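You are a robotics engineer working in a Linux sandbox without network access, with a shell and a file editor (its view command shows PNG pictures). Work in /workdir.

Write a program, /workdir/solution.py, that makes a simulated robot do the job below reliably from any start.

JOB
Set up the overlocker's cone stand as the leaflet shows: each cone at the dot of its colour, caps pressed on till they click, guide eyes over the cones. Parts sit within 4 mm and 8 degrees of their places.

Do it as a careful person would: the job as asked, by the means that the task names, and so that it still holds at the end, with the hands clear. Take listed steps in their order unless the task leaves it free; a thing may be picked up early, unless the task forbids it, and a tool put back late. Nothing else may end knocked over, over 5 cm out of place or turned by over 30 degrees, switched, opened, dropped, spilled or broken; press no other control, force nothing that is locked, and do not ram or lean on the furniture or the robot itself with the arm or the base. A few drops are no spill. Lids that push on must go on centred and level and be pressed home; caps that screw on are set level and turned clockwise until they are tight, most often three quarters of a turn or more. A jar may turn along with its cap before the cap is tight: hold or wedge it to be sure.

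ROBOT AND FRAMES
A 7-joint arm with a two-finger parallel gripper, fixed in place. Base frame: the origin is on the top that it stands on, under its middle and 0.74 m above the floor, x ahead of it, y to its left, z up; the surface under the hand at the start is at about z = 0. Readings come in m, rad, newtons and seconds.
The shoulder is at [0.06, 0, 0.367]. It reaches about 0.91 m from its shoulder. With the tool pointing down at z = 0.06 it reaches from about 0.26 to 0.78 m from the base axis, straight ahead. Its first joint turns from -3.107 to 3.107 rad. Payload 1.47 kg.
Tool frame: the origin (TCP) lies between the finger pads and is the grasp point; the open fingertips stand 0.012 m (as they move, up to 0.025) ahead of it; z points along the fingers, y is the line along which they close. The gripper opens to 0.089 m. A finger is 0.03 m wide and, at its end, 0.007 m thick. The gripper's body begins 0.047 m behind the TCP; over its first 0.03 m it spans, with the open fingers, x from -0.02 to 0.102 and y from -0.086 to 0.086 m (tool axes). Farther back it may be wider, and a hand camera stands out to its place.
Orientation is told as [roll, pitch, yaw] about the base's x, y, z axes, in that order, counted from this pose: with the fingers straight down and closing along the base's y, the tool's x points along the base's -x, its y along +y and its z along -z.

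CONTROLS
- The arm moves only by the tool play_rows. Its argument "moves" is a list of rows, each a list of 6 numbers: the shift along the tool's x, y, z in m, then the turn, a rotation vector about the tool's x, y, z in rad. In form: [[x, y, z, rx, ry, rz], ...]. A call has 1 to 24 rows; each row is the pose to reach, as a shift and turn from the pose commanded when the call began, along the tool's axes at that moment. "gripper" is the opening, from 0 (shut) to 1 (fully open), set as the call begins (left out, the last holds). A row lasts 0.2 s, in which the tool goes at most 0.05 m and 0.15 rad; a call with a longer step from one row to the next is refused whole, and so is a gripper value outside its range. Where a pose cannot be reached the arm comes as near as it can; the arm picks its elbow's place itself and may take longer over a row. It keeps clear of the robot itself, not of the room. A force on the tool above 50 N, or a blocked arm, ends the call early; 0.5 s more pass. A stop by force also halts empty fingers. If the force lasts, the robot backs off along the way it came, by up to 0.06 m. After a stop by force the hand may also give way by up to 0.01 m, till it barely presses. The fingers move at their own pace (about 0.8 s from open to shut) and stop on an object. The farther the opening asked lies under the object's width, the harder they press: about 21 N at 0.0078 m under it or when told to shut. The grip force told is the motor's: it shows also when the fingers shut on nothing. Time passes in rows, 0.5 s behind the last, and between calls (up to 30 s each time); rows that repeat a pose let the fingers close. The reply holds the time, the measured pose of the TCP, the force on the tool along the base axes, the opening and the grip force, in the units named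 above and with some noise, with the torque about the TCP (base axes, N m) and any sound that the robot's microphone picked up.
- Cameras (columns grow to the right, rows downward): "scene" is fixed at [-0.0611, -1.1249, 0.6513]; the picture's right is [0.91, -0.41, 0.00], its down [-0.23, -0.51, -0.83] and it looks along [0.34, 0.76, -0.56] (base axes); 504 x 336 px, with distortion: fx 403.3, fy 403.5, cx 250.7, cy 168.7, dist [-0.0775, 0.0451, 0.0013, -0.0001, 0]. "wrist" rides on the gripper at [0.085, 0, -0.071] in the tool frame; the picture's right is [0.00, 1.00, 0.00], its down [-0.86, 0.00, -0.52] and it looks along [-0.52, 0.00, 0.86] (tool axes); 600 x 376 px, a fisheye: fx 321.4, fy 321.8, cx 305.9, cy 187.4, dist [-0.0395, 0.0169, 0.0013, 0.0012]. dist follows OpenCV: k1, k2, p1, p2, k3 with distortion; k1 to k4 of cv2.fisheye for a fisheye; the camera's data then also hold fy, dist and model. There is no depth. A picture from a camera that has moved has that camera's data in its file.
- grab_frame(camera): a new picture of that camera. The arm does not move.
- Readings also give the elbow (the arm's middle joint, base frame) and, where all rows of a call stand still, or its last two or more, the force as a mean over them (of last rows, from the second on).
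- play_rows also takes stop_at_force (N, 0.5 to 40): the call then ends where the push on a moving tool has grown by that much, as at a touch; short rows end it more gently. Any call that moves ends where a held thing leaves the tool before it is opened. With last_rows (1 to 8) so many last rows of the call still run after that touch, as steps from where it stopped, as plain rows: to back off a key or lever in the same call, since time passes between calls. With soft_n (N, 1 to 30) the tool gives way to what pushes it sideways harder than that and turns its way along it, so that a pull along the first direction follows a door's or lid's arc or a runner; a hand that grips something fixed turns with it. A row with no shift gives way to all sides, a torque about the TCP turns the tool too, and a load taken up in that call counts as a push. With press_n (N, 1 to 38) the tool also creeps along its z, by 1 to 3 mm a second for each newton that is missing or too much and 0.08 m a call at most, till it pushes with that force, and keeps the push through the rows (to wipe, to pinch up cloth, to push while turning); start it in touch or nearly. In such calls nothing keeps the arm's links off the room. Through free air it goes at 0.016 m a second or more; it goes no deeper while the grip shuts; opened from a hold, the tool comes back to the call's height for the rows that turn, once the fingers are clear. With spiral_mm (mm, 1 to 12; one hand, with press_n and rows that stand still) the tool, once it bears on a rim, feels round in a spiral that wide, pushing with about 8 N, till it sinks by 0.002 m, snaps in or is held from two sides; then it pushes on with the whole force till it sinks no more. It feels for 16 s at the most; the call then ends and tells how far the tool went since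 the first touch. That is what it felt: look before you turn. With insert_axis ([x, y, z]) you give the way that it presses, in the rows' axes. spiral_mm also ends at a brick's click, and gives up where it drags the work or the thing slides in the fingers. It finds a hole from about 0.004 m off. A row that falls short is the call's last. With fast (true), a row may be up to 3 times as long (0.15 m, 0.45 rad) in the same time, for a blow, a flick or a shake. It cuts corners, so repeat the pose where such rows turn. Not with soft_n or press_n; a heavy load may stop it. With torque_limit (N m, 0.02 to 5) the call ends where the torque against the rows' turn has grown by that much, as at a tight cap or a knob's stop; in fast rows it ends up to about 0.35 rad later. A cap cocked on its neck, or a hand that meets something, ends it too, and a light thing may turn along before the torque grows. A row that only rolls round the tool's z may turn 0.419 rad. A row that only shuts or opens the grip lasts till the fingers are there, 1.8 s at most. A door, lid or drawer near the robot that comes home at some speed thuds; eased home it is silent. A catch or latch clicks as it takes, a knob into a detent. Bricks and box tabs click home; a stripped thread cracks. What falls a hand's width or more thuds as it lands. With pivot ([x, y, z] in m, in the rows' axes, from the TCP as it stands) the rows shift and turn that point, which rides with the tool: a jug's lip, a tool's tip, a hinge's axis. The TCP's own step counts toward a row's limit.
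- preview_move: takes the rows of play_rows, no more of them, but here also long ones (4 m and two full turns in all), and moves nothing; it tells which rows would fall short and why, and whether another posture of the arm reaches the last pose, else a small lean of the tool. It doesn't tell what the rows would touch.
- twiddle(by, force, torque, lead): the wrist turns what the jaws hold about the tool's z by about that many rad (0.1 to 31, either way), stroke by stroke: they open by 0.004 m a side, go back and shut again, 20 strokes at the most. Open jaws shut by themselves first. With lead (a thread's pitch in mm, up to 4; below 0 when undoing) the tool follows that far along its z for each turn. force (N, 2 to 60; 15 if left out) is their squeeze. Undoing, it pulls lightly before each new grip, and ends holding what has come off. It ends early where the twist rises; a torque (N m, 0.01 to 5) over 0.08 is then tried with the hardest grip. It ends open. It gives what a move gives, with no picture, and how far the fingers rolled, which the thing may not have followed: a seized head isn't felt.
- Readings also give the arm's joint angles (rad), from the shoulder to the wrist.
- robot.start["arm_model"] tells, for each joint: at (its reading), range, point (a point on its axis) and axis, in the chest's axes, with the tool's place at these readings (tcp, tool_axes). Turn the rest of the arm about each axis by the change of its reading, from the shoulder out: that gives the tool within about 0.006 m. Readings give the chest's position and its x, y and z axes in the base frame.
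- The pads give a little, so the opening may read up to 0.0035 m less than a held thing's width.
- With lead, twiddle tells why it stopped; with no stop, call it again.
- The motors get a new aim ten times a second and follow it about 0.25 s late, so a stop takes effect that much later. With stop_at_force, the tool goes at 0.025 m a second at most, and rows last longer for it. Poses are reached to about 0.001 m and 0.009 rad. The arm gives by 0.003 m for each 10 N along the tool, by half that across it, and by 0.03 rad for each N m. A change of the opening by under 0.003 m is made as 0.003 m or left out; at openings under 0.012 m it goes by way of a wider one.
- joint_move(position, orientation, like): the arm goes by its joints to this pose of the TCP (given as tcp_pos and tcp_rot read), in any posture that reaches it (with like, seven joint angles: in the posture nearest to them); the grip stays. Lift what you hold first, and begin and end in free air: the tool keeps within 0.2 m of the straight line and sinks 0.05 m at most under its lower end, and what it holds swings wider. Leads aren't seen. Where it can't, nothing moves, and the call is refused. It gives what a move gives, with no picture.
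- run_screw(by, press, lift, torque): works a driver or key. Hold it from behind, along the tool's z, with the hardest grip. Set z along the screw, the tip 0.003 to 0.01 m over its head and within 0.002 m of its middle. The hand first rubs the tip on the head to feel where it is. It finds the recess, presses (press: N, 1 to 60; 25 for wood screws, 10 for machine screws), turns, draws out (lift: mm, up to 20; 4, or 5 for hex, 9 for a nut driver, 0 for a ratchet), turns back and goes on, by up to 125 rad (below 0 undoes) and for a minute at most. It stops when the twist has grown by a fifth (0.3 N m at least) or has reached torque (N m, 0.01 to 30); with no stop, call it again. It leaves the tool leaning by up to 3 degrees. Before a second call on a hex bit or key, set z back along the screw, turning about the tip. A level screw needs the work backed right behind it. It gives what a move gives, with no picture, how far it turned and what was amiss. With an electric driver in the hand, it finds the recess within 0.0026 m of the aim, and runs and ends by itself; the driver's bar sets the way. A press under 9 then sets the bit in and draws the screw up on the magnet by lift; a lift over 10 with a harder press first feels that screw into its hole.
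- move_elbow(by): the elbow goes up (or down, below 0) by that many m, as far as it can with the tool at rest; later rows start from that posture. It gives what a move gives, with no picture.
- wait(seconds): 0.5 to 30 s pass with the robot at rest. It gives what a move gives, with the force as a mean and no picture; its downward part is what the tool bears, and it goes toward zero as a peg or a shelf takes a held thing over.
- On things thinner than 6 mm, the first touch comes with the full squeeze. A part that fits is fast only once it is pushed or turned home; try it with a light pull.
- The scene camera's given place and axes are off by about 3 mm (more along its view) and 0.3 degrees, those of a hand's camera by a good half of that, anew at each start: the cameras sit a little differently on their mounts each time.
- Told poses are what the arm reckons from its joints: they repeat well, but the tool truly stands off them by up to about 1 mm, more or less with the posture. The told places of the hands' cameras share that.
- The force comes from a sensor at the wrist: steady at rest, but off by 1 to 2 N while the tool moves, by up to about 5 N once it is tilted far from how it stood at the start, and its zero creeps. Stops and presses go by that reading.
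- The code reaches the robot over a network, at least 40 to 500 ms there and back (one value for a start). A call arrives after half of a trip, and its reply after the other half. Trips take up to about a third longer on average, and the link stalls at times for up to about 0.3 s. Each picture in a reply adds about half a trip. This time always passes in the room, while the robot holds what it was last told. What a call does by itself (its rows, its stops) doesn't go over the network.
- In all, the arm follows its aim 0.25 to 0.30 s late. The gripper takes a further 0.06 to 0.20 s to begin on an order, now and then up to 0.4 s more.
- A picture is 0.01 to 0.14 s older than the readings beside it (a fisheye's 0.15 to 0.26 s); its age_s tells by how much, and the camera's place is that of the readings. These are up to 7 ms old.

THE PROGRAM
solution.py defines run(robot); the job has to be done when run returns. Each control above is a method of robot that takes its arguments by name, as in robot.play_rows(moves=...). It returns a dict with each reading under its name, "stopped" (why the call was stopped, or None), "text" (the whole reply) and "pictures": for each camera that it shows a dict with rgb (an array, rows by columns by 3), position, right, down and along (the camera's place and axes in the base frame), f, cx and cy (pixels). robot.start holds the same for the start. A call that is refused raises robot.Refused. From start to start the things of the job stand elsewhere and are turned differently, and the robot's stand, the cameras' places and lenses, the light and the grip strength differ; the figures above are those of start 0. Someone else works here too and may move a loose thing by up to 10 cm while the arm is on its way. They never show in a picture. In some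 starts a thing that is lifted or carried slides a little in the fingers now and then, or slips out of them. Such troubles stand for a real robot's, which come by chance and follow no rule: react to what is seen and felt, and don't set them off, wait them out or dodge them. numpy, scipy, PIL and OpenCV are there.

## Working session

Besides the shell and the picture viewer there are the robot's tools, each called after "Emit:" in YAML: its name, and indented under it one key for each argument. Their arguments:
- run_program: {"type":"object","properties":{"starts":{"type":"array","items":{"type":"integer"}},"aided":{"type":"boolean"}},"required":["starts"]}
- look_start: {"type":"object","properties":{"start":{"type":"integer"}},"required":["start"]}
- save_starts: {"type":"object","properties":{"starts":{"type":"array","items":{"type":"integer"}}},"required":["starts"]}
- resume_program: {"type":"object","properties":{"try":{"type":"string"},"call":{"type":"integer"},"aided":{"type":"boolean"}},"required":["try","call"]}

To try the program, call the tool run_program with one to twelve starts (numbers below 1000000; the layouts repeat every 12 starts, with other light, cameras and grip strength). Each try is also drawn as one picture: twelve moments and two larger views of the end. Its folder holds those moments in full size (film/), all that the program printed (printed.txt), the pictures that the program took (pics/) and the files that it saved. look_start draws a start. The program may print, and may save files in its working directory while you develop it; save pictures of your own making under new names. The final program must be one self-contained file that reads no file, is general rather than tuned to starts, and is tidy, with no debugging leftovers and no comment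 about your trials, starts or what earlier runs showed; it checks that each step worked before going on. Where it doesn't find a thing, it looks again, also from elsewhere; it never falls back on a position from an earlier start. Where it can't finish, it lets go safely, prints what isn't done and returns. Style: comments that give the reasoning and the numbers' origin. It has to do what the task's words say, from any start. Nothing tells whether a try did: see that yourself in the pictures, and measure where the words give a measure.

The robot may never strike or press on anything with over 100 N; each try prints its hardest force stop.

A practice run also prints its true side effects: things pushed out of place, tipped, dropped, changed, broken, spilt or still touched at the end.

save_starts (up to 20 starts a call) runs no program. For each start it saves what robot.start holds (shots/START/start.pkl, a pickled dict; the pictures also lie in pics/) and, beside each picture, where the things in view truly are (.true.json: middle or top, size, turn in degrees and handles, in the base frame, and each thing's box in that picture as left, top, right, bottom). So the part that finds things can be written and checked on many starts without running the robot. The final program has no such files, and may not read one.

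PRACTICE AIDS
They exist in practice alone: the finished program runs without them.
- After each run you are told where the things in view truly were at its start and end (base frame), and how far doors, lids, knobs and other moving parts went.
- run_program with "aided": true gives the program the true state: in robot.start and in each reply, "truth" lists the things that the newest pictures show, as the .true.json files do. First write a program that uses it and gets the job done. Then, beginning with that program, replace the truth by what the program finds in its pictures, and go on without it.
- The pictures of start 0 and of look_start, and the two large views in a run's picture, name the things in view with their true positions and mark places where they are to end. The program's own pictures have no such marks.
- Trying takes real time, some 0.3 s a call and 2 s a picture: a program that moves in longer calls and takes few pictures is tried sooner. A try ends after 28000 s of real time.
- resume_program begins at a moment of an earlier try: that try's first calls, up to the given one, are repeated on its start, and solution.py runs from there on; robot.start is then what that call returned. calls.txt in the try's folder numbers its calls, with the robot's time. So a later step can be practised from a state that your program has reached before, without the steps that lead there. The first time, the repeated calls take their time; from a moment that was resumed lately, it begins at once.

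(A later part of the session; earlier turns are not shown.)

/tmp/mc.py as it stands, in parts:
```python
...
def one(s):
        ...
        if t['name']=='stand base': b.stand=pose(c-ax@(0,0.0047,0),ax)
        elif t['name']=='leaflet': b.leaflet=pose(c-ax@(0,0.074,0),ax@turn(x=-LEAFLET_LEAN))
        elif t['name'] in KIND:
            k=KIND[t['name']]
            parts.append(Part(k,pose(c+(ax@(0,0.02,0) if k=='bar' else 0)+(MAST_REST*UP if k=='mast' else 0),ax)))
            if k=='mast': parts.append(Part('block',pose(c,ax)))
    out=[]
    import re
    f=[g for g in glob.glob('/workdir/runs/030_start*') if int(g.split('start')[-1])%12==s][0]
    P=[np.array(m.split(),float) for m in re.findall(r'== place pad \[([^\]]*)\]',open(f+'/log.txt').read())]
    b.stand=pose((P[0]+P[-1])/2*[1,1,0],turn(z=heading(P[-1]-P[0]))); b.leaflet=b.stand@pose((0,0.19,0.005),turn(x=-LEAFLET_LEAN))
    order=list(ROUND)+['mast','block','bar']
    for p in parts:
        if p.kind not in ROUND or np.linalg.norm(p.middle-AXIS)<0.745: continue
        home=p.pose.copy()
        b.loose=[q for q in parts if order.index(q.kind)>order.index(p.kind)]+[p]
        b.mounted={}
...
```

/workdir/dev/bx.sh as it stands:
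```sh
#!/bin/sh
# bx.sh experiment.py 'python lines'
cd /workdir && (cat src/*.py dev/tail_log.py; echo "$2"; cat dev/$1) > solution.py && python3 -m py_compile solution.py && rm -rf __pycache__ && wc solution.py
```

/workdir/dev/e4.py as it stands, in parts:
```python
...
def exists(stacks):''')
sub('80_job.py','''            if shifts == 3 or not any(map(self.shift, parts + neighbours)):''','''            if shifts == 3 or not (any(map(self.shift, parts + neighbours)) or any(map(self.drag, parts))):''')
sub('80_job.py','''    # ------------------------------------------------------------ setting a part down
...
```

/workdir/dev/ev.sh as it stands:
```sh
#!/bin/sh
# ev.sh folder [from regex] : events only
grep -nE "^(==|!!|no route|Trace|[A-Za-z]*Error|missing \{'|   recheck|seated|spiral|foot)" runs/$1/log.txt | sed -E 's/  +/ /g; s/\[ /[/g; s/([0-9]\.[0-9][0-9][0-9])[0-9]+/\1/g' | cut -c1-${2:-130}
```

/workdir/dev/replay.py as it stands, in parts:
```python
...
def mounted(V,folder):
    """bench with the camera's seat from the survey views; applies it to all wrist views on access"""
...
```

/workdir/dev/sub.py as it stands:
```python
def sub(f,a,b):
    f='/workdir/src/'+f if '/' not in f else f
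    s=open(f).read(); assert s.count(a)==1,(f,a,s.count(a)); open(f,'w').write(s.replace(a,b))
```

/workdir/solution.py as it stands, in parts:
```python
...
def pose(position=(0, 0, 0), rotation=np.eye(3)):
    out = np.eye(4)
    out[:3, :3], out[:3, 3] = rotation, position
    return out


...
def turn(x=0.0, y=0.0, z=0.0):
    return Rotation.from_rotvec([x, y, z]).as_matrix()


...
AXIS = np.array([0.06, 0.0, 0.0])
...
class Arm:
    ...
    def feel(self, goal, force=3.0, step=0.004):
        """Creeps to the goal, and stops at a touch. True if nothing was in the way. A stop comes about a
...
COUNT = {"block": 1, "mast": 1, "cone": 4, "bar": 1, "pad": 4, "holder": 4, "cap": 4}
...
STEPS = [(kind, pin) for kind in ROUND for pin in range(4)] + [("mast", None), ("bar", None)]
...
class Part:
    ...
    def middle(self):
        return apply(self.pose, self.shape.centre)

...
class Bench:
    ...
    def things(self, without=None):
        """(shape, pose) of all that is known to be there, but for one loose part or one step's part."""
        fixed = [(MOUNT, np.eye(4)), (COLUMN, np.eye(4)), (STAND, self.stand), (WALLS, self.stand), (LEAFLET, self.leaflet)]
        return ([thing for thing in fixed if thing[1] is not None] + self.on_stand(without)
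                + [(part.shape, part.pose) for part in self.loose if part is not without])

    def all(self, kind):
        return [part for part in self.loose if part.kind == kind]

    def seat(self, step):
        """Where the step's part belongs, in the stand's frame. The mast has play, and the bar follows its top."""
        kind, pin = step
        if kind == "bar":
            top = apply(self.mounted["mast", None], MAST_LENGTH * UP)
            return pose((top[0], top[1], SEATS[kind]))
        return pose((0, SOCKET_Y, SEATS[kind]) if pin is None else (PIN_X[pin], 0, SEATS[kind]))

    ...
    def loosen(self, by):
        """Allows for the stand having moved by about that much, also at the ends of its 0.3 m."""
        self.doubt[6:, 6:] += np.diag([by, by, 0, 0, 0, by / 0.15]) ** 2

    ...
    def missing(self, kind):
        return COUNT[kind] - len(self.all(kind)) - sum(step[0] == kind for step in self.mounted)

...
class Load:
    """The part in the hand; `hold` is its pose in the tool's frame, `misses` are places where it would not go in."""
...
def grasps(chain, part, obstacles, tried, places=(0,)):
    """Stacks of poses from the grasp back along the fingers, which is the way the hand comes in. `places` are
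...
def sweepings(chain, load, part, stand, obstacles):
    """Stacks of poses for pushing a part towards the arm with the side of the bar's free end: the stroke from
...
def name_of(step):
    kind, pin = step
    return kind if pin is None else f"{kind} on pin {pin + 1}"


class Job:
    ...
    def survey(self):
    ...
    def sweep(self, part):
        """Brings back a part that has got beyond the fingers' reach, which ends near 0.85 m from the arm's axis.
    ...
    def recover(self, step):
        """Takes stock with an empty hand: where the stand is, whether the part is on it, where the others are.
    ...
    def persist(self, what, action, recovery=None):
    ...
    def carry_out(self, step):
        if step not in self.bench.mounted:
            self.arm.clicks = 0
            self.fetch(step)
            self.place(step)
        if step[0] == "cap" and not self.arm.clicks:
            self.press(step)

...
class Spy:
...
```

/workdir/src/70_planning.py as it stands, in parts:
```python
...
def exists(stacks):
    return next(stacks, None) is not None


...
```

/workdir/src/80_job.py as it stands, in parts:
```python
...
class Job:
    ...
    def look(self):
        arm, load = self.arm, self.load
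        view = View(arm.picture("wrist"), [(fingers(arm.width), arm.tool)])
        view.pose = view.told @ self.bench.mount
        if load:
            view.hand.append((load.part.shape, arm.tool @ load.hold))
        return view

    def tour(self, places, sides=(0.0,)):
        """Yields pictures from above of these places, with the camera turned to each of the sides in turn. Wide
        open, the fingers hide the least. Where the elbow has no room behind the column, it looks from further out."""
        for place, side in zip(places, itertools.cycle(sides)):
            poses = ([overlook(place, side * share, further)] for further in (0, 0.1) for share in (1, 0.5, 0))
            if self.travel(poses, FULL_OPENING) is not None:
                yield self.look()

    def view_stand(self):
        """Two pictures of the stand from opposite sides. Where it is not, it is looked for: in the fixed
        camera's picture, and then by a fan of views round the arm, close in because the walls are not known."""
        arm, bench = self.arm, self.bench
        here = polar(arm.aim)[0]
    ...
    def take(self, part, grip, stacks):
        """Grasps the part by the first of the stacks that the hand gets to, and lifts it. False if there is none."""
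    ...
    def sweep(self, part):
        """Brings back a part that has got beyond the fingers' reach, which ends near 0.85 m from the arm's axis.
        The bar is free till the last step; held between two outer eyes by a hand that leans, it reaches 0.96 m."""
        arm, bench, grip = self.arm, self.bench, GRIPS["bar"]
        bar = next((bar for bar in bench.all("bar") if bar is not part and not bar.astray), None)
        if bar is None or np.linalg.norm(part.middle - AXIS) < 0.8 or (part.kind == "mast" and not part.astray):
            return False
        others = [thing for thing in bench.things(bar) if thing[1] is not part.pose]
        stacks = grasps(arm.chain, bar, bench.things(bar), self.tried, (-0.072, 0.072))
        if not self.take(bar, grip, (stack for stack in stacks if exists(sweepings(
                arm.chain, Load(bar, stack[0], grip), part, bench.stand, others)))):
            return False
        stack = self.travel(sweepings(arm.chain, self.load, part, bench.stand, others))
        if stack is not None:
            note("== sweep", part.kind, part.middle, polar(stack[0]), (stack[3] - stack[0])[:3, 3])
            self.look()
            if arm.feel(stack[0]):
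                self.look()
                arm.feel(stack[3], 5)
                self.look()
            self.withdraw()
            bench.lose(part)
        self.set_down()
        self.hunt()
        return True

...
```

```bash
cd /workdir; ls -d runs/030* | tr '\n' ' '; python3 - <<'E'
s=open('/tmp/mc.py').read()
s=s.replace("f=[g for g in glob.glob('/workdir/runs/030_start*') if int(g.split('start')[-1])%12==s][0]","f=[g for g in sorted(glob.glob('/workdir/runs/0[23]*_start*'))[::-1] if int(g.split('start')[-1])%12==s and os.path.exists(g+'/log.txt') and open(g+'/log.txt').read().count('== place pad')>=4][0]")
open('/tmp/mc.py','w').write(s)
E
timeout 560 python3 /tmp/mc.py | tr '\n' ' '
```

```text
runs/030_start77 runs/030_start81 runs/030_start82 runs/030_start83 runs/030_start84 runs/030_start85 runs/030_start86 runs/030_start87 runs/030_start88 runs/030_start89 runs/030_start90 runs/030_start91 (0, 'cone', 0.86, 18, True, 1) (0, 'cone', 0.863, 18, True, 3) (2, 'cone', 0.868, 14, True, 4) (2, 'cone', 0.858, 14, True, 4) (2, 'cone', 0.871, 14, True, 1) (2, 'cone', 0.896, 14, True, 1) (2, 'cone', 0.89, 14, True, 1) (3, 'cone', 0.867, 13, False, 3) (4, 'cone', 0.859, 24, True, 6) (4, 'cone', 0.844, 24, False, 7) (5, 'cap', 0.901, 17, True, 1) (5, 'cap', 0.913, 17, True, 1) (5, 'cap', 0.904, 17, True, 1) (5, 'cap', 0.888, 17, True, 1) (5, 'cap', 0.868, 17, True, 1) (5, 'cap', 0.857, 17, True, 1) (5, 'cap', 0.872, 17, True, 1) (6, 'cone', 0.894, 17, True, 1) (6, 'cone', 0.874, 17, True, 2) (6, 'cone', 0.856, 17, False, 5) (6, 'cone', 0.868, 17, True, 1) (6, 'cone', 0.89, 17, True, 1) (6, 'cone', 0.876, 17, True, 1) (6, 'cone', 0.885, 17, True, 1) (7, 'cone', 0.891, 27, True, 4) (7, 'cone', 0.886, 27, False, 8) (7, 'cone', 0.86, 27, True, 7) (7, 'cone', 0.876, 27,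 False, 9) (7, 'cone', 0.906, 27, True, 2) (7, 'cone', 0.903, 27, True, 3) (7, 'pad', 0.871, 27, False, 10) (7, 'pad', 0.865, 27, False, 10) (7, 'pad', 0.852, 27, False, 11) (7, 'pad', 0.88, 27, False, 8) (7, 'pad', 0.862, 27, False, 10) (8, 'cone', 0.853, 34, True, 2) (9, 'cone', 0.863, 15, True, 1) (9, 'cone', 0.861, 15, True, 1) (10, 'cap', 0.884, 22, True, 1) (10, 'cap', 0.865, 22, True, 1) (10, 'cap', 0.888, 22, True, 1) (10, 'cap', 0.857, 22, True, 1) (10, 'cap', 0.858, 22, True, 1) 43 33 
```

```bash
cd /workdir; for r in 030_start90 030_start86 030_start84; do echo $r; python3 - $r <<'E'
import sys,re,numpy as np
L=open(f'/workdir/runs/{sys.argv[1]}/log.txt').read().split('\n'); call=0; P=[]
for l in L:
    m=re.match(r'\s+(\d+) (\w+)',l)
    if m and m.group(2) in('play_rows','grab_frame','preview_move','joint_move'): call=int(m.group(1))
    if l.startswith('== place pad'): P.append(np.array(re.findall(r'\[([^\]]*)\]',l)[0].split(),float))
    if l.startswith('seated'): print(call,l[7:21].split(')')[0],end='; ')
    if l.startswith('== fetch') : print(re.sub(r'\s+',' ',l[9:32])[:20],end=' ')
d=P[-1]-P[0]; print('\nSTAND',((P[0]+P[-1])/2)[:2].round(4),round(float(np.arctan2(d[1],d[0])),4))
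E
done
```

```text
030_start90
pad [ 0.3638 -0.0723 49 ('pad', 0; pad [0.3851 0.0796 0 68 ('pad', 1; pad [ 0.6475 -0.2851 86 ('pad', 2; pad [ 0.734 -0.3116  104 ('pad', 3; holder [ 0.2785 0.01 123 ('holder', 0; holder [ 0.252 -0.06 141 ('holder', 1; holder [ 0.5646 -0.3 163 ('holder', 2; holder [ 0.678 -0.35 181 ('holder', 3; cone [ 0.7337 -0.202 cone [ 0.7272 -0.131 235 ('cone', 0; cone [ 0.8241 -0.288 257 ('cone', 1; cone [ 0.4863 0.1041 275 ('cone', 2; cone [0.4347 0.2283  295 ('cone', 3; cap [0.2803 0.172 0. cap [0.2809 0.1731 0 356 ('cap', 0; cap [ 0.1591 -0.0795 384 ('cap', 1; cap [ 0.2039 0.1182  410 ('cap', 2; cap [0.3433 0.2707 0 437 ('cap', 3; mast [ 0.7167 -0.492 471 ('mast', None; bar [ 0.473 -0.2352  493 ('bar', None; 503 ('cap', 0; 503 ('cap', 1; 503 ('cap', 2; 503 ('cap', 3; 503 ('bar', None; 
STAND [ 0.5294 -0.1057] -0.7841
030_start86
pad [ 0.3847 0.0209  51 ('pad', 0; pad [ 0.5419 -0.2687 69 ('pad', 1; pad [ 0.7036 -0.2853 87 ('pad', 2; pad [ 0.327 0.1178 - 106 ('pad', 3; holder [ 0.2827 -0.0 126 ('holder', 0; holder [ 0.6504 -0.3 146 ('holder', 1; holder [ 0.6286 -0.3 166 ('holder', 2; holder [ 0.2139 -0.0 191 ('holder', 3; cone [ 0.7483 -0.213 210 ('cone', 0; cone [ 0.8063 -0.292 232 ('cone', 1; cone [ 0.4411 0.0824 252 ('cone', 2; cone [0.417 0.2131 0 271 ('cone', 3; cap [ 0.272 0.0496 - 288 ('cap', 0; cap [ 0.1864 0.0797  314 ('cap', 1; cap [0.1915 0.1442 0 340 ('cap', 2; cap [ 0.2095 0.1993  367 ('cap', 3; mast [ 0.692 -0.5023 397 ('mast', None; bar [ 0.3879 -0.1618 417 ('bar', None; 427 ('cap', 0; 427 ('cap', 1; 427 ('cap', 2; 427 ('cap', 3; 427 ('bar', None; 
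STAND [ 0.5296 -0.1064] -0.7861
030_start84
pad [ 0.3088 -0.1218 57 ('pad', 0; pad [ 0.2562 -0.5582 76 ('pad', 1; pad [ 0.2958 -0.6789 96 ('pad', 2; pad [ 0.2514 -0.0143 117 ('pad', 3; holder [ 0.1932 -0.1 136 ('holder', 0; holder [ 0.1885 -0.5 156 ('holder', 1; holder [ 0.1197 -0.6 177 ('holder', 2; holder [ 0.1188 -0.1 201 ('holder', 3; cone [ 0.4327 -0.568 220 ('cone', 0; cone [ 0.4222 -0.683 241 ('cone', 1; cone [ 0.4423 -0.152 266 ('cone', 2; cone [ 0.4419 -0.197 cone [ 0.1166 -0.558 cone [ 0.1539 -0.556 358 ('cone', 2; cone [ 0.4563 -0.027 378 ('cone', 3; cap [ 0.3721 -0.0232 399 ('cap', 0; cap [ 0.1769 -0.0324 424 ('cap', 1; cap [0.2487 0.0601 0 451 ('cap', 2; cap [0.1679 0.0452 0 477 ('cap', 3; mast [ 0.1724 -0.707 504 ('mast', None; bar [ 0.1454 -0.3502 524 ('bar', None; 534 ('cap', 0; 534 ('cap', 1; 534 ('cap', 2; 534 ('cap', 3; 534 ('bar', None; 
STAND [ 0.2982 -0.3487] -1.5694
```

```bash
cd /workdir; cat > dev/exp_sweep.py <<'E'


def run(robot):
    robot=Spy(robot); job=Job(robot); b=job.bench
    b.stand=pose(STAND_AT[:2]+(0,),turn(z=STAND_AT[2])); b.loosen(0.02)
    for s in STEPS[:DONE]: b.mounted[s]=b.seat(s)
    job.survey()
    step=STEPS[DONE]; kind=step[0]
    part=max(b.all(kind),key=lambda p: np.linalg.norm(p.middle-AXIS))
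    m=part.middle; job.tried=[]
    try: ok=job.sweep(part)
    except Setback as why:
        print(kind,'setback',why); ok=None; job.recover(step)
    print(kind, m.round(3), ok, [(p.middle.round(3), p.astray) for p in b.all(kind)], {k:b.missing(k) for k in COUNT if b.missing(k)})
    job.tried=[]
    job.persist(name_of(step), lambda: job.carry_out(step), lambda: job.recover(step))
E
dev/bx.sh exp_sweep.py "STAND_AT=(0.5296,-0.1064,-0.7861); DONE=9"; sed -i 's/np.linalg.norm(part.middle - AXIS) < 0.8 or/np.linalg.norm(part.middle - AXIS) < 0.6 or/' solution.py
```

```text
  2027  14585 113446 solution.py
```

Emit:
resume_program:
  try: "030_start86"
  call: 210

```text
start 86: the program ran to its end; ended at 557 s after 75 calls; force stops 0; side effects: none; picture: runs/039_start86/film.png
truly, at the start (base frame, m): felt pad middle [0.385, 0.02, 0.004], turned -45.0 degrees; cone holder middle [0.283, -0.051, 0.019], turned -26.0 degrees; thread cone middle [0.749, -0.214, 0.038], turned -37.0 degrees; felt pad middle [0.542, -0.269, 0.004], turned -82.0 degrees; cone holder middle [0.651, -0.323, 0.019], turned -51.0 degrees; thread cone middle [0.806, -0.293, 0.038], turned -22.0 degrees; felt pad middle [0.327, 0.117, 0.004], turned -70.0 degrees; cone holder middle [0.215, -0.027, 0.019], turned -63.0 degrees; thread cone middle [0.441, 0.082, 0.038], turned -51.0 degrees; felt pad middle [0.704, -0.286, 0.004], turned -57.0 degrees; cone holder middle [0.629, -0.392, 0.019], turned -80.0 degrees; thread cone middle [0.417, 0.213, 0.038], turned -57.0 degrees; mast middle [0.692, -0.502, 0.106], turned -55.0 degrees; thread guide bar middle [0.381, -0.181, 0.009], turned -19.0 degrees; cone cap middle [0.188, 0.079, 0.01], turned -37.0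 degrees; cone cap middle [0.21, 0.2, 0.01], turned -34.0 degrees
truly, at the end (base frame, m): felt pad middle [0.454, -0.03, 0.018], turned -21.0 degrees; thread cone middle [0.454, -0.03, 0.06], turned -22.0 degrees; thread cone middle [0.505, -0.081, 0.06], turned -67.0 degrees; felt pad middle [0.607, -0.183, 0.018], turned -101.0 degrees; cone holder middle [0.606, -0.182, 0.041], turned -19.0 degrees; thread cone middle [0.441, 0.082, 0.038], turned -51.0 degrees; felt pad middle [0.556, -0.132, 0.018], turned -52.0 degrees; cone holder middle [0.556, -0.132, 0.041], turned -66.0 degrees; mast middle [0.692, -0.502, 0.106], turned -55.0 degrees; thread guide bar middle [0.439, -0.212, 0.009], turned -30.0 degrees; cone cap middle [0.188, 0.079, 0.01], turned -37.0 degrees; cone cap middle [0.21, 0.2, 0.01], turned -34.0 degrees; cone cap middle [0.273, 0.049, 0.01], turned -38.0 degrees; cone cap middle [0.193, 0.145, 0.01], turned -31.0 degrees; stand base middle [0.533, -0.103, 0.058], turned -45.0 degrees; leaflet middle [0.683, 0.102, 0.133], turned -43.0 degrees
cone [ 0.806 -0.293  0.038] True [(array([0.417, 0.212, 0.038]), False), (array([ 0.812, -0.293,  0.038]), False), (array([0.442, 0.081, 0.038]), False)] {}
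```

```bash
cd /workdir; sed -i 's/^STAND_AT=.*/STAND_AT=(0.5294,-0.1057,-0.7841); DONE=3/' solution.py; grep -n "^STAND_AT" solution.py
```

```text
2011:STAND_AT=(0.5294,-0.1057,-0.7841); DONE=3
```

Emit:
resume_program:
  try: "030_start90"
  call: 86

```text
start 90: the program ran to its end; ended at 255 s after 49 calls; force stops 0; side effects: none; picture: runs/040_start90/film.png
truly, at the start (base frame, m): felt pad middle [0.364, -0.073, 0.004], turned -37.0 degrees; cone holder middle [0.253, -0.066, 0.019], turned -16.0 degrees; thread cone middle [0.734, -0.203, 0.038], turned -64.0 degrees; felt pad middle [0.647, -0.287, 0.004], turned -72.0 degrees; cone holder middle [0.565, -0.387, 0.019], turned -48.0 degrees; thread cone middle [0.824, -0.29, 0.038], turned -78.0 degrees; felt pad middle [0.386, 0.079, 0.004], turned -34.0 degrees; cone holder middle [0.28, 0.016, 0.019], turned -45.0 degrees; thread cone middle [0.486, 0.104, 0.038], turned -45.0 degrees; felt pad middle [0.734, -0.313, 0.004], turned -46.0 degrees; cone holder middle [0.679, -0.356, 0.019], turned -26.0 degrees; thread cone middle [0.435, 0.227, 0.038], turned -10.0 degrees; mast middle [0.716, -0.493, 0.106], turned -80.0 degrees; thread guide bar middle [0.462, -0.253, 0.009], turned -37.0 degrees; cone cap middle [0.16, -0.08, 0.01], turned -54.0 degrees; cone cap middle [0.205, 0.118, 0.01], turned -67.0 degrees
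truly, at the end (base frame, m): felt pad middle [0.453, -0.03, 0.018], turned -84.0 degrees; cone holder middle [0.253, -0.066, 0.019], turned -16.0 degrees; thread cone middle [0.734, -0.203, 0.038], turned -64.0 degrees; felt pad middle [0.555, -0.132, 0.018], turned -66.0 degrees; cone holder middle [0.565, -0.387, 0.019], turned -48.0 degrees; thread cone middle [0.824, -0.29, 0.038], turned -78.0 degrees; felt pad middle [0.505, -0.081, 0.018], turned -55.0 degrees; cone holder middle [0.28, 0.016, 0.019], turned -45.0 degrees; thread cone middle [0.486, 0.104, 0.038], turned -45.0 degrees; felt pad middle [0.606, -0.183, 0.018], turned -49.0 degrees; cone holder middle [0.679, -0.356, 0.019], turned -26.0 degrees; thread cone middle [0.435, 0.227, 0.038], turned -10.0 degrees; mast middle [0.716, -0.493, 0.106], turned -80.0 degrees; thread guide bar middle [0.462, -0.253, 0.009], turned -37.0 degrees; cone cap middle [0.16, -0.08, 0.01], turned -54.0 degrees; cone cap middle [0.205, 0.118, 0.01], turned -67.0 degrees
pad [ 0.734 -0.312  0.004] False [(array([ 0.734, -0.312,  0.004]), False)] {}
```

```bash
cd /workdir; grep -n -B14 -A12 "^== sweep" runs/039_start86/log.txt | cut -c1-175; ls runs/039_start86/pics | grep png | tr '\n' ' '
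```

```text
248_wrist.png 258_wrist.png 264_wrist.png 268_wrist.png 274_wrist.png 277_wrist.png 280_wrist.png 285_wrist.png 299_wrist.png 305_wrist.png 310_wrist.png 320_wrist.png 329_wrist.png 
```

```bash
cd /workdir; dev/ev.sh 039_start86; n=$(grep -n "^== fetch bar" runs/039_start86/log.txt | head -1 | cut -d: -f1); sed -n "$n,+26p" runs/039_start86/log.txt | cut -c1-175
```

```text
79:== fetch bar [0.388 -0.161 -0. ] [-0.488 0.294 0.028 0.154 0. -0. ] 
90:== set down bar [0.386 -0.158 0.029] [-0.452 0.363 0.029 -0.070 0.003 0.002 ] 3.650e-08
94:missing {'bar': 1}
124:== fetch cone [0.811 -0.292 -0. ] [-0.371 0.802 0.063 0.11 -0.5 -0. ] 
138:== place cone [0.504 -0.080 0.022] [-0.172 0.449 0.086 -0.873 -0.502 0. ] foot 0.022
147:foot [0.703 0.148 -0.996 ]
152:seated ('cone', 1) support 0.88 seen 0.90 [0.441 0.647 -0.685] 0.001
== fetch bar [ 0.388  -0.1617 -0.    ] [-0.4884  0.2944  0.028   0.1547  0.     -0.    ] 
  34 grab_frame {'camera': 'wrist'} 
   confirm bar [ 0.387  -0.1616] moved 1.0 1 support 0.94 like 0.33
   hole -0.019242764
  35 play_rows 2  474.3 [0.319, -0.1376, 0.0781] [-0.003, -0.003, 2.808] F [-0.4, -0.1, 0.4] w 0.0335 0.1 q [-0.14  0.13 -0.28  2.86  0.24  0.17 -0.33]  
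  36 play_rows 13 {'stop_at_force': 4} 477.8 [0.3192, -0.1376, 0.0282] [-0.002, -0.002, 2.806] F [-0.4, 0.4, 0.1] w 0.0335 0.1 q [-0.42  0.38  0.04  2.79  0.45 -0.03 -0.5 ]  
  37 play_rows 2 {'gripper': 0.121} 479.5 [0.319, -0.1374, 0.0283] [-0.002, -0.003, 2.808] F [-0.35, 0.18, 0.37] w 0.02 23.7 q [-0.42  0.38  0.04  2.79  0.45 -0.03 -0.5 ]  
  38 play_rows 5  481.4 [0.3192, -0.1372, 0.0923] [0.0, -0.002, 2.806] F [-0.5, 0.3, -0.4] w 0.02 24.5 q [-0.07  0.06 -0.39  2.87  0.1   0.22 -0.23]  
  39 preview_move  {'every row is in reach': ''}
  40 play_rows 6  484.6 [0.387, -0.1592, 0.0692] [0.0, -0.002, 2.616] F [-0.11, 0.07, -0.7] w 0.02 24.6 q [-0.11  0.31 -0.27  2.61  0.34  0.25 -0.18]  
elbow room 0.045
== set down bar [ 0.3868 -0.1587  0.0293] [-0.4521  0.3633  0.0293 -0.0708  0.003   0.002 ] 3.6500241499888574e-08
  41 play_rows 14 {'stop_at_force': 3.0} 488.3 [0.3864, -0.1586, 0.0295] [0.0, -0.002, 2.616] F [0.0, -0.2, -0.5] w 0.02 24.4 q [-0.21  0.46 -0.14  2.57  0.49  0.14 -0.3 ]  
  42 play_rows 2 {'gripper': 0.38} 490.0 [0.3863, -0.1585, 0.0292] [0.0, -0.002, 2.616] F [-0.27, 0.03, -0.04] w 0.0335 0.0 q [-0.21  0.46 -0.14  2.57  0.49  0.14 -0.3 ]  
  43 play_rows 6  492.1 [0.3867, -0.1589, 0.1136] [0.0, -0.002, 2.616] F [0.1, 0.2, -0.2] w 0.0335 0.1 q [ 0.03  0.15 -0.45  2.63  0.17  0.38 -0.05]  
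missing {'bar': 1}
  44 preview_move  {'every row is in reach': ''}
  45 play_rows 9 {'gripper': 1.0} 495.3 [0.397, -0.2061, 0.3202] [-0.002, 0.163, 2.34] F [-0.2, 0.6, 0.8] w 0.0888 0.0 q [-0.1  -0.39 -0.4   2.46 -0.25  0.9   0.46]  
  46 play_rows 8 {'gripper': 1.0} 497.8 [0.3997, -0.2907, 0.3192] [-0.005, 0.436, 1.885] F [1.08, -1.12, 1.2] w 0.0888 0.0 q [-0.33 -0.29 -0.29  2.47 -0.56  0.66  1.03]  
elbow room 0.045
  47 grab_frame {'camera': 'wrist'} 
  48 preview_move  {'every row is in reach': ''}
  49 play_rows 9 {'gripper': 1.0} 501.5 [0.4668, -0.1881, 0.3195] [0.005, 0.436, 2.921] F [-0.9, 0.4, 1.0] w 0.0888 0.0 q [ 0.15 -0.38 -0.62  2.54 -0.24  0.5  -0.07]  
swing [ 0.15 -0.38 -0.62  2.54 -0.24  0.5  -0.07] [-0.46 -0.32  0.    2.55  0.21  0.49 -0.4 ] 0.03
  50 joint_move 0  503.5 [0.4663, -0.1878, 0.3196] [0.0, 0.436, 2.92] F [-0.9, 0.6, 1.3] w 0.0888 0.0 q [-0.46 -0.32  0.01  2.54  0.21  0.5  -0.4 ]  
  51 play_rows 1  504.5 [0.4663, -0.1878, 0.3199] [0.002, 0.436, 2.92] F [-0.87, 0.6, 1.29] w 0.0888 0.1 q [-0.46 -0.32  0.    2.54  0.21  0.5  -0.4 ]  
  52 play_rows 7 {'gripper': 1.0} 506.8 [0.4861, -0.1371, 0.3197] [0.003, 0.44, -2.902] F [-1.71, 1.42, 0.54] w 0.0888 0.0 q [-0.26 -0.28 -0.13  2.48  0.38  0.61 -0.9 ]  
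```

```bash
cd /workdir/dev; python3 - <<'E'
from sub import sub
sub('80_job.py','''        stacks = grasps(arm.chain, bar, bench.things(bar), self.tried, (-0.072, 0.072))
        if not self.take(bar, grip, (stack for stack in stacks if exists(sweepings(
                arm.chain, Load(bar, stack[0], grip), part, bench.stand, others)))):
            return False
''','''        stacks = list(grasps(arm.chain, bar, bench.things(bar), self.tried, (-0.072, 0.072)))
        # The hold comes out a little unlike the plan, so the best grasp is one that leaves a choice of strokes.
        choices = np.array([len(list(itertools.islice(sweepings(
            arm.chain, Load(bar, stack[0], grip), part, bench.stand, others), 10))) for stack in stacks])
        if not self.take(bar, grip, (stacks[index] for index in np.argsort(-choices, kind="stable") if choices[index])):
            return False
''')
E
cd /workdir; dev/bx.sh exp_sweep.py "STAND_AT=(0.5296,-0.1064,-0.7861); DONE=9"; sed -i 's/np.linalg.norm(part.middle - AXIS) < 0.8 or/np.linalg.norm(part.middle - AXIS) < 0.6 or/' solution.py
```

```text
  2029  14616 113688 solution.py
```

Emit:
resume_program:
  try: "030_start86"
  call: 210

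```text
start 86: the program ran to its end; ended at 626 s after 96 calls; force stops 0; side effects: none; picture: runs/041_start86/film.png
truly, at the start (base frame, m): felt pad middle [0.385, 0.02, 0.004], turned -45.0 degrees; cone holder middle [0.283, -0.051, 0.019], turned -26.0 degrees; thread cone middle [0.749, -0.214, 0.038], turned -37.0 degrees; felt pad middle [0.542, -0.269, 0.004], turned -82.0 degrees; cone holder middle [0.651, -0.323, 0.019], turned -51.0 degrees; thread cone middle [0.806, -0.293, 0.038], turned -22.0 degrees; felt pad middle [0.327, 0.117, 0.004], turned -70.0 degrees; cone holder middle [0.215, -0.027, 0.019], turned -63.0 degrees; thread cone middle [0.441, 0.082, 0.038], turned -51.0 degrees; felt pad middle [0.704, -0.286, 0.004], turned -57.0 degrees; cone holder middle [0.629, -0.392, 0.019], turned -80.0 degrees; thread cone middle [0.417, 0.213, 0.038], turned -57.0 degrees; mast middle [0.692, -0.502, 0.106], turned -55.0 degrees; thread guide bar middle [0.381, -0.181, 0.009], turned -19.0 degrees; cone cap middle [0.188, 0.079, 0.01], turned -37.0 degrees; cone cap middle [0.21, 0.2, 0.01], turned -34.0 degrees
truly, at the end (base frame, m): felt pad middle [0.454, -0.03, 0.018], turned -21.0 degrees; thread cone middle [0.454, -0.03, 0.06], turned -22.0 degrees; thread cone middle [0.505, -0.081, 0.06], turned -27.0 degrees; felt pad middle [0.607, -0.183, 0.018], turned -101.0 degrees; cone holder middle [0.606, -0.182, 0.041], turned -19.0 degrees; thread cone middle [0.441, 0.082, 0.038], turned -51.0 degrees; felt pad middle [0.556, -0.132, 0.018], turned -52.0 degrees; cone holder middle [0.556, -0.132, 0.041], turned -66.0 degrees; thread cone middle [0.417, 0.213, 0.038], turned -57.0 degrees; mast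 middle [0.692, -0.502, 0.106], turned -55.0 degrees; thread guide bar middle [0.44, -0.213, 0.009], turned -30.0 degrees; cone cap middle [0.188, 0.079, 0.01], turned -37.0 degrees; cone cap middle [0.21, 0.2, 0.01], turned -34.0 degrees; cone cap middle [0.273, 0.049, 0.01], turned -38.0 degrees; cone cap middle [0.193, 0.145, 0.01], turned -31.0 degrees; stand base middle [0.533, -0.103, 0.058], turned -45.0 degrees
cone [ 0.806 -0.292  0.038] True [(array([0.417, 0.211, 0.038]), False), (array([0.441, 0.081, 0.038]), False), (array([ 0.787, -0.245,  0.038]), False)] {}
```

```bash
cd /workdir; sed -i 's/^STAND_AT=.*/STAND_AT=(0.2982,-0.3487,-1.5694); DONE=9/' solution.py; grep -n "^STAND_AT" solution.py
```

```text
2013:STAND_AT=(0.2982,-0.3487,-1.5694); DONE=9
```

Emit:
resume_program:
  try: "030_start84"
  call: 220

```text
start 84: the program ran to its end; ended at 683 s after 100 calls; force stops 0; side effects: none; picture: runs/042_start84/film.png
truly, at the start (base frame, m): felt pad middle [0.31, -0.124, 0.004], turned -84.0 degrees; cone holder middle [0.196, -0.13, 0.019], turned -74.0 degrees; thread cone middle [0.434, -0.571, 0.038], turned -67.0 degrees; felt pad middle [0.256, -0.56, 0.004], turned -80.0 degrees; cone holder middle [0.189, -0.51, 0.019], turned -78.0 degrees; thread cone middle [0.423, -0.684, 0.038], turned -102.0 degrees; felt pad middle [0.253, -0.017, 0.004], turned -67.0 degrees; cone holder middle [0.121, -0.15, 0.019], turned -77.0 degrees; thread cone middle [0.444, -0.154, 0.038], turned -120.0 degrees; felt pad middle [0.296, -0.681, 0.004], turned -91.0 degrees; cone holder middle [0.12, -0.607, 0.019], turned -57.0 degrees; thread cone middle [0.457, -0.027, 0.038], turned -72.0 degrees; mast middle [0.172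, -0.709, 0.106], turned -91.0 degrees; thread guide bar middle [0.126, -0.343, 0.009], turned -113.0 degrees; cone cap middle [0.177, -0.034, 0.01], turned -94.0 degrees; cone cap middle [0.17, 0.045, 0.01], turned -64.0 degrees
truly, at the end (base frame, m): felt pad middle [0.299, -0.242, 0.018], turned -108.0 degrees; thread cone middle [0.3, -0.242, 0.06], turned -53.0 degrees; felt pad middle [0.299, -0.314, 0.018], turned -64.0 degrees; thread cone middle [0.299, -0.315, 0.06], turned -99.0 degrees; felt pad middle [0.299, -0.458, 0.018], turned -124.0 degrees; cone holder middle [0.299, -0.459, 0.041], turned -48.0 degrees; thread cone middle [0.444, -0.154, 0.038], turned -120.0 degrees; felt pad middle [0.299, -0.386, 0.018], turned -68.0 degrees; cone holder middle [0.3, -0.386, 0.041], turned -27.0 degrees; thread cone middle [0.457, -0.027, 0.038], turned -72.0 degrees; mast middle [0.172, -0.709, 0.106], turned -91.0 degrees; thread guide bar middle [0.159, -0.531, 0.009], turned -60.0 degrees; cone cap middle [0.177, -0.034, 0.01], turned -94.0 degrees; cone cap middle [0.251, 0.059, 0.01], turned -61.0 degrees; cone cap middle [0.374, -0.024, 0.01], turned -64.0 degrees; stand base middle [0.304, -0.35, 0.058], turned -90.0 degrees
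cone [ 0.421 -0.683  0.038] True [(array([ 0.455, -0.026,  0.038]), False), (array([ 0.442, -0.154,  0.038]), False), (array([ 0.439, -0.635,  0.038]), False)] {}
```

```bash
cd /workdir/dev; python3 - <<'E'
from sub import sub
sub('80_job.py','''            self.look()
            if arm.feel(stack[0]):
                self.look()
                arm.feel(stack[3], 5)
                self.look()
''','''            # The parts slide with under 1 N, so a push of 5 N means that something else is in the way.
            if arm.feel(stack[0]):
                arm.feel(stack[3], 5)
''')
sub('80_job.py','''        The bar is free till the last step; held between two outer eyes by a hand that leans, it reaches 0.96 m."""''','''        The bar is free till the last step, and held between two outer eyes it adds about 0.1 m to the reach."""''')
E
cd /workdir; cat dev/final.sh; dev/final.sh; awk 'length>125' solution.py | wc -l; grep -n "note(\|Spy\|truth\|open(" solution.py | head; diff runs/034_start100/solution.py solution.py; python3 -m pyflakes solution.py 2>&1 | head -3; md5sum solution.py; rm -rf dev/src_final2; cp -r src dev/src_final2
```

```text
#!/bin/sh
cd /workdir && cat src/*.py | grep -vE '^\s*note\(|^\s*robot = Spy\(robot\)' > solution.py && python3 -m py_compile solution.py && rm -rf __pycache__ && wc solution.py && ! grep -nE '\bnote\b|Spy|open\(' solution.py
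  1954  14192 108846 solution.py
1324:def wide_open(load):
1332:    kind, hold, points = load.part.kind, load.hold, hull(wide_open(load))
1862:        arm.grip(wide_open(load))
0
1324:def wide_open(load):
1332:    kind, hold, points = load.part.kind, load.hold, hull(wide_open(load))
1862:        arm.grip(wide_open(load))
256,257c256,258
< # The stand sits in the middle of a 1.4 x 0.85 m table. A wall runs along the table's back, and there may be one
< # 0.2 m off either end; the wrist of a tilted hand reaches that far.
---
> # The stand sits in the middle of the table. A wall runs along the table's back, and there may be one 0.2 m off
> # either end; the wrist of a tilted hand reaches that far.
> TABLE = np.array([1.4, 0.85])
1239,1240c1240,1242
< def grasps(chain, part, obstacles, tried):
<     """Stacks of poses from the grasp back along the fingers, which is the way the hand comes in."""
---
> def grasps(chain, part, obstacles, tried, places=(0,)):
>     """Stacks of poses from the grasp back along the fingers, which is the way the hand comes in. `places` are
>     where along its x the part may be taken."""
1242,1243c1244,1246
<     choices = list(itertools.product(grip.sides, TILTS))
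<     stacks = [[backed(part.pose @ grip.hold(*choice), by) for by in np.linspace(0, APPROACH, 5)] for choice in choices]
---
>     choices = list(itertools.product(grip.sides, TILTS, places))
>     stacks = [[backed(part.pose @ pose((x, 0, 0)) @ grip.hold(side, tilt), by) for by in np.linspace(0, APPROACH, 5)]
>               for side, tilt, x in choices]
1357a1361,1382
> def sweepings(chain, load, part, stand, obstacles):
>     """Stacks of poses for pushing a part towards the arm with the side of the bar's free end: the stroke from
>     10 mm behind the part, then the room that the part needs ahead, and last the way in."""
>     skin, inward = apply(part.pose, part.shape.skin) - part.middle, unit(AXIS - part.middle)
>     tool, stacks, costs = inverse(load.hold), [], []
>     # On the side with the eyes, the part has to be between the outer two.
>     for yaw, stroke, (lead, out) in itertools.product(np.radians(range(0, 360, 4)), (0.06, 0.1, 0.15),
>                                                       ((1, 0.09), (-1, 0.072))):
>         axes = turn(z=yaw)
>         way = lead * axes[:, 1]
>         # The bar reaches out on a slant, so only a share of the stroke goes inwards. It has to end on the table.
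>         gain, end = (stroke - 0.01) * way @ inward, apply(inverse(stand), part.middle + (stroke + 0.05) * way)
>         if gain > 0.03 and np.all(np.abs(end[:2]) < TABLE / 2):
>             beside = axes @ (out * np.sign(tool[0, 3]), lead * ((skin @ way).min() - 0.02), 0.003)
>             start = pose(part.middle * [1, 1, 0] + beside, axes) @ tool
>             stacks.append([shifted(start, by * way) for by in (*np.linspace(0, stroke, 4), stroke + np.ptp(skin @ way))]
>                           + [shifted(start, 0.06 * UP)])
>             costs.append(-30 * gain)
>     points = np.vstack([hull(load.grip.width), apply(load.hold, load.part.shape.skin)])
>     return ranked(chain, stacks, costs, points, obstacles, 0.005)
> 
> 
1622c1647,1648
<             if shifts == 3 or not (any(map(self.shift, parts + neighbours)) or any(map(self.drag, parts))):
---
>             if shifts == 3 or not (any(map(self.shift, parts + neighbours)) or any(map(self.drag, parts))
>                                    or any(map(self.sweep, parts))):
1656a1683,1707
>         self.hunt()
>         return True
> 
>     def sweep(self, part):
>         """Brings back a part that has got beyond the fingers' reach, which ends near 0.85 m from the arm's axis.
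>         The bar is free till the last step, and held between two outer eyes it adds about 0.1 m to the reach."""
>         arm, bench, grip = self.arm, self.bench, GRIPS["bar"]
>         bar = next((bar for bar in bench.all("bar") if bar is not part and not bar.astray), None)
>         if bar is None or np.linalg.norm(part.middle - AXIS) < 0.8 or (part.kind == "mast" and not part.astray):
>             return False
>         others = [thing for thing in bench.things(bar) if thing[1] is not part.pose]
>         stacks = list(grasps(arm.chain, bar, bench.things(bar), self.tried, (-0.072, 0.072)))
>         # The hold comes out a little unlike the plan, so the best grasp is one that leaves a choice of strokes.
>         choices = np.array([len(list(itertools.islice(sweepings(
>             arm.chain, Load(bar, stack[0], grip), part, bench.stand, others), 10))) for stack in stacks])
>         if not self.take(bar, grip, (stacks[index] for index in np.argsort(-choices, kind="stable") if choices[index])):
>             return False
>         stack = self.travel(sweepings(arm.chain, self.load, part, bench.stand, others))
>         if stack is not None:
>             # The parts slide with under 1 N, so a push of 5 N means that something else is in the way.
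>             if arm.feel(stack[0]):
>                 arm.feel(stack[3], 5)
>             self.withdraw()
>             bench.lose(part)
>         self.set_down()
python3.13: No module named pyflakes
1cf0fbce392479c13d6d9db813d29d5d  solution.py
```

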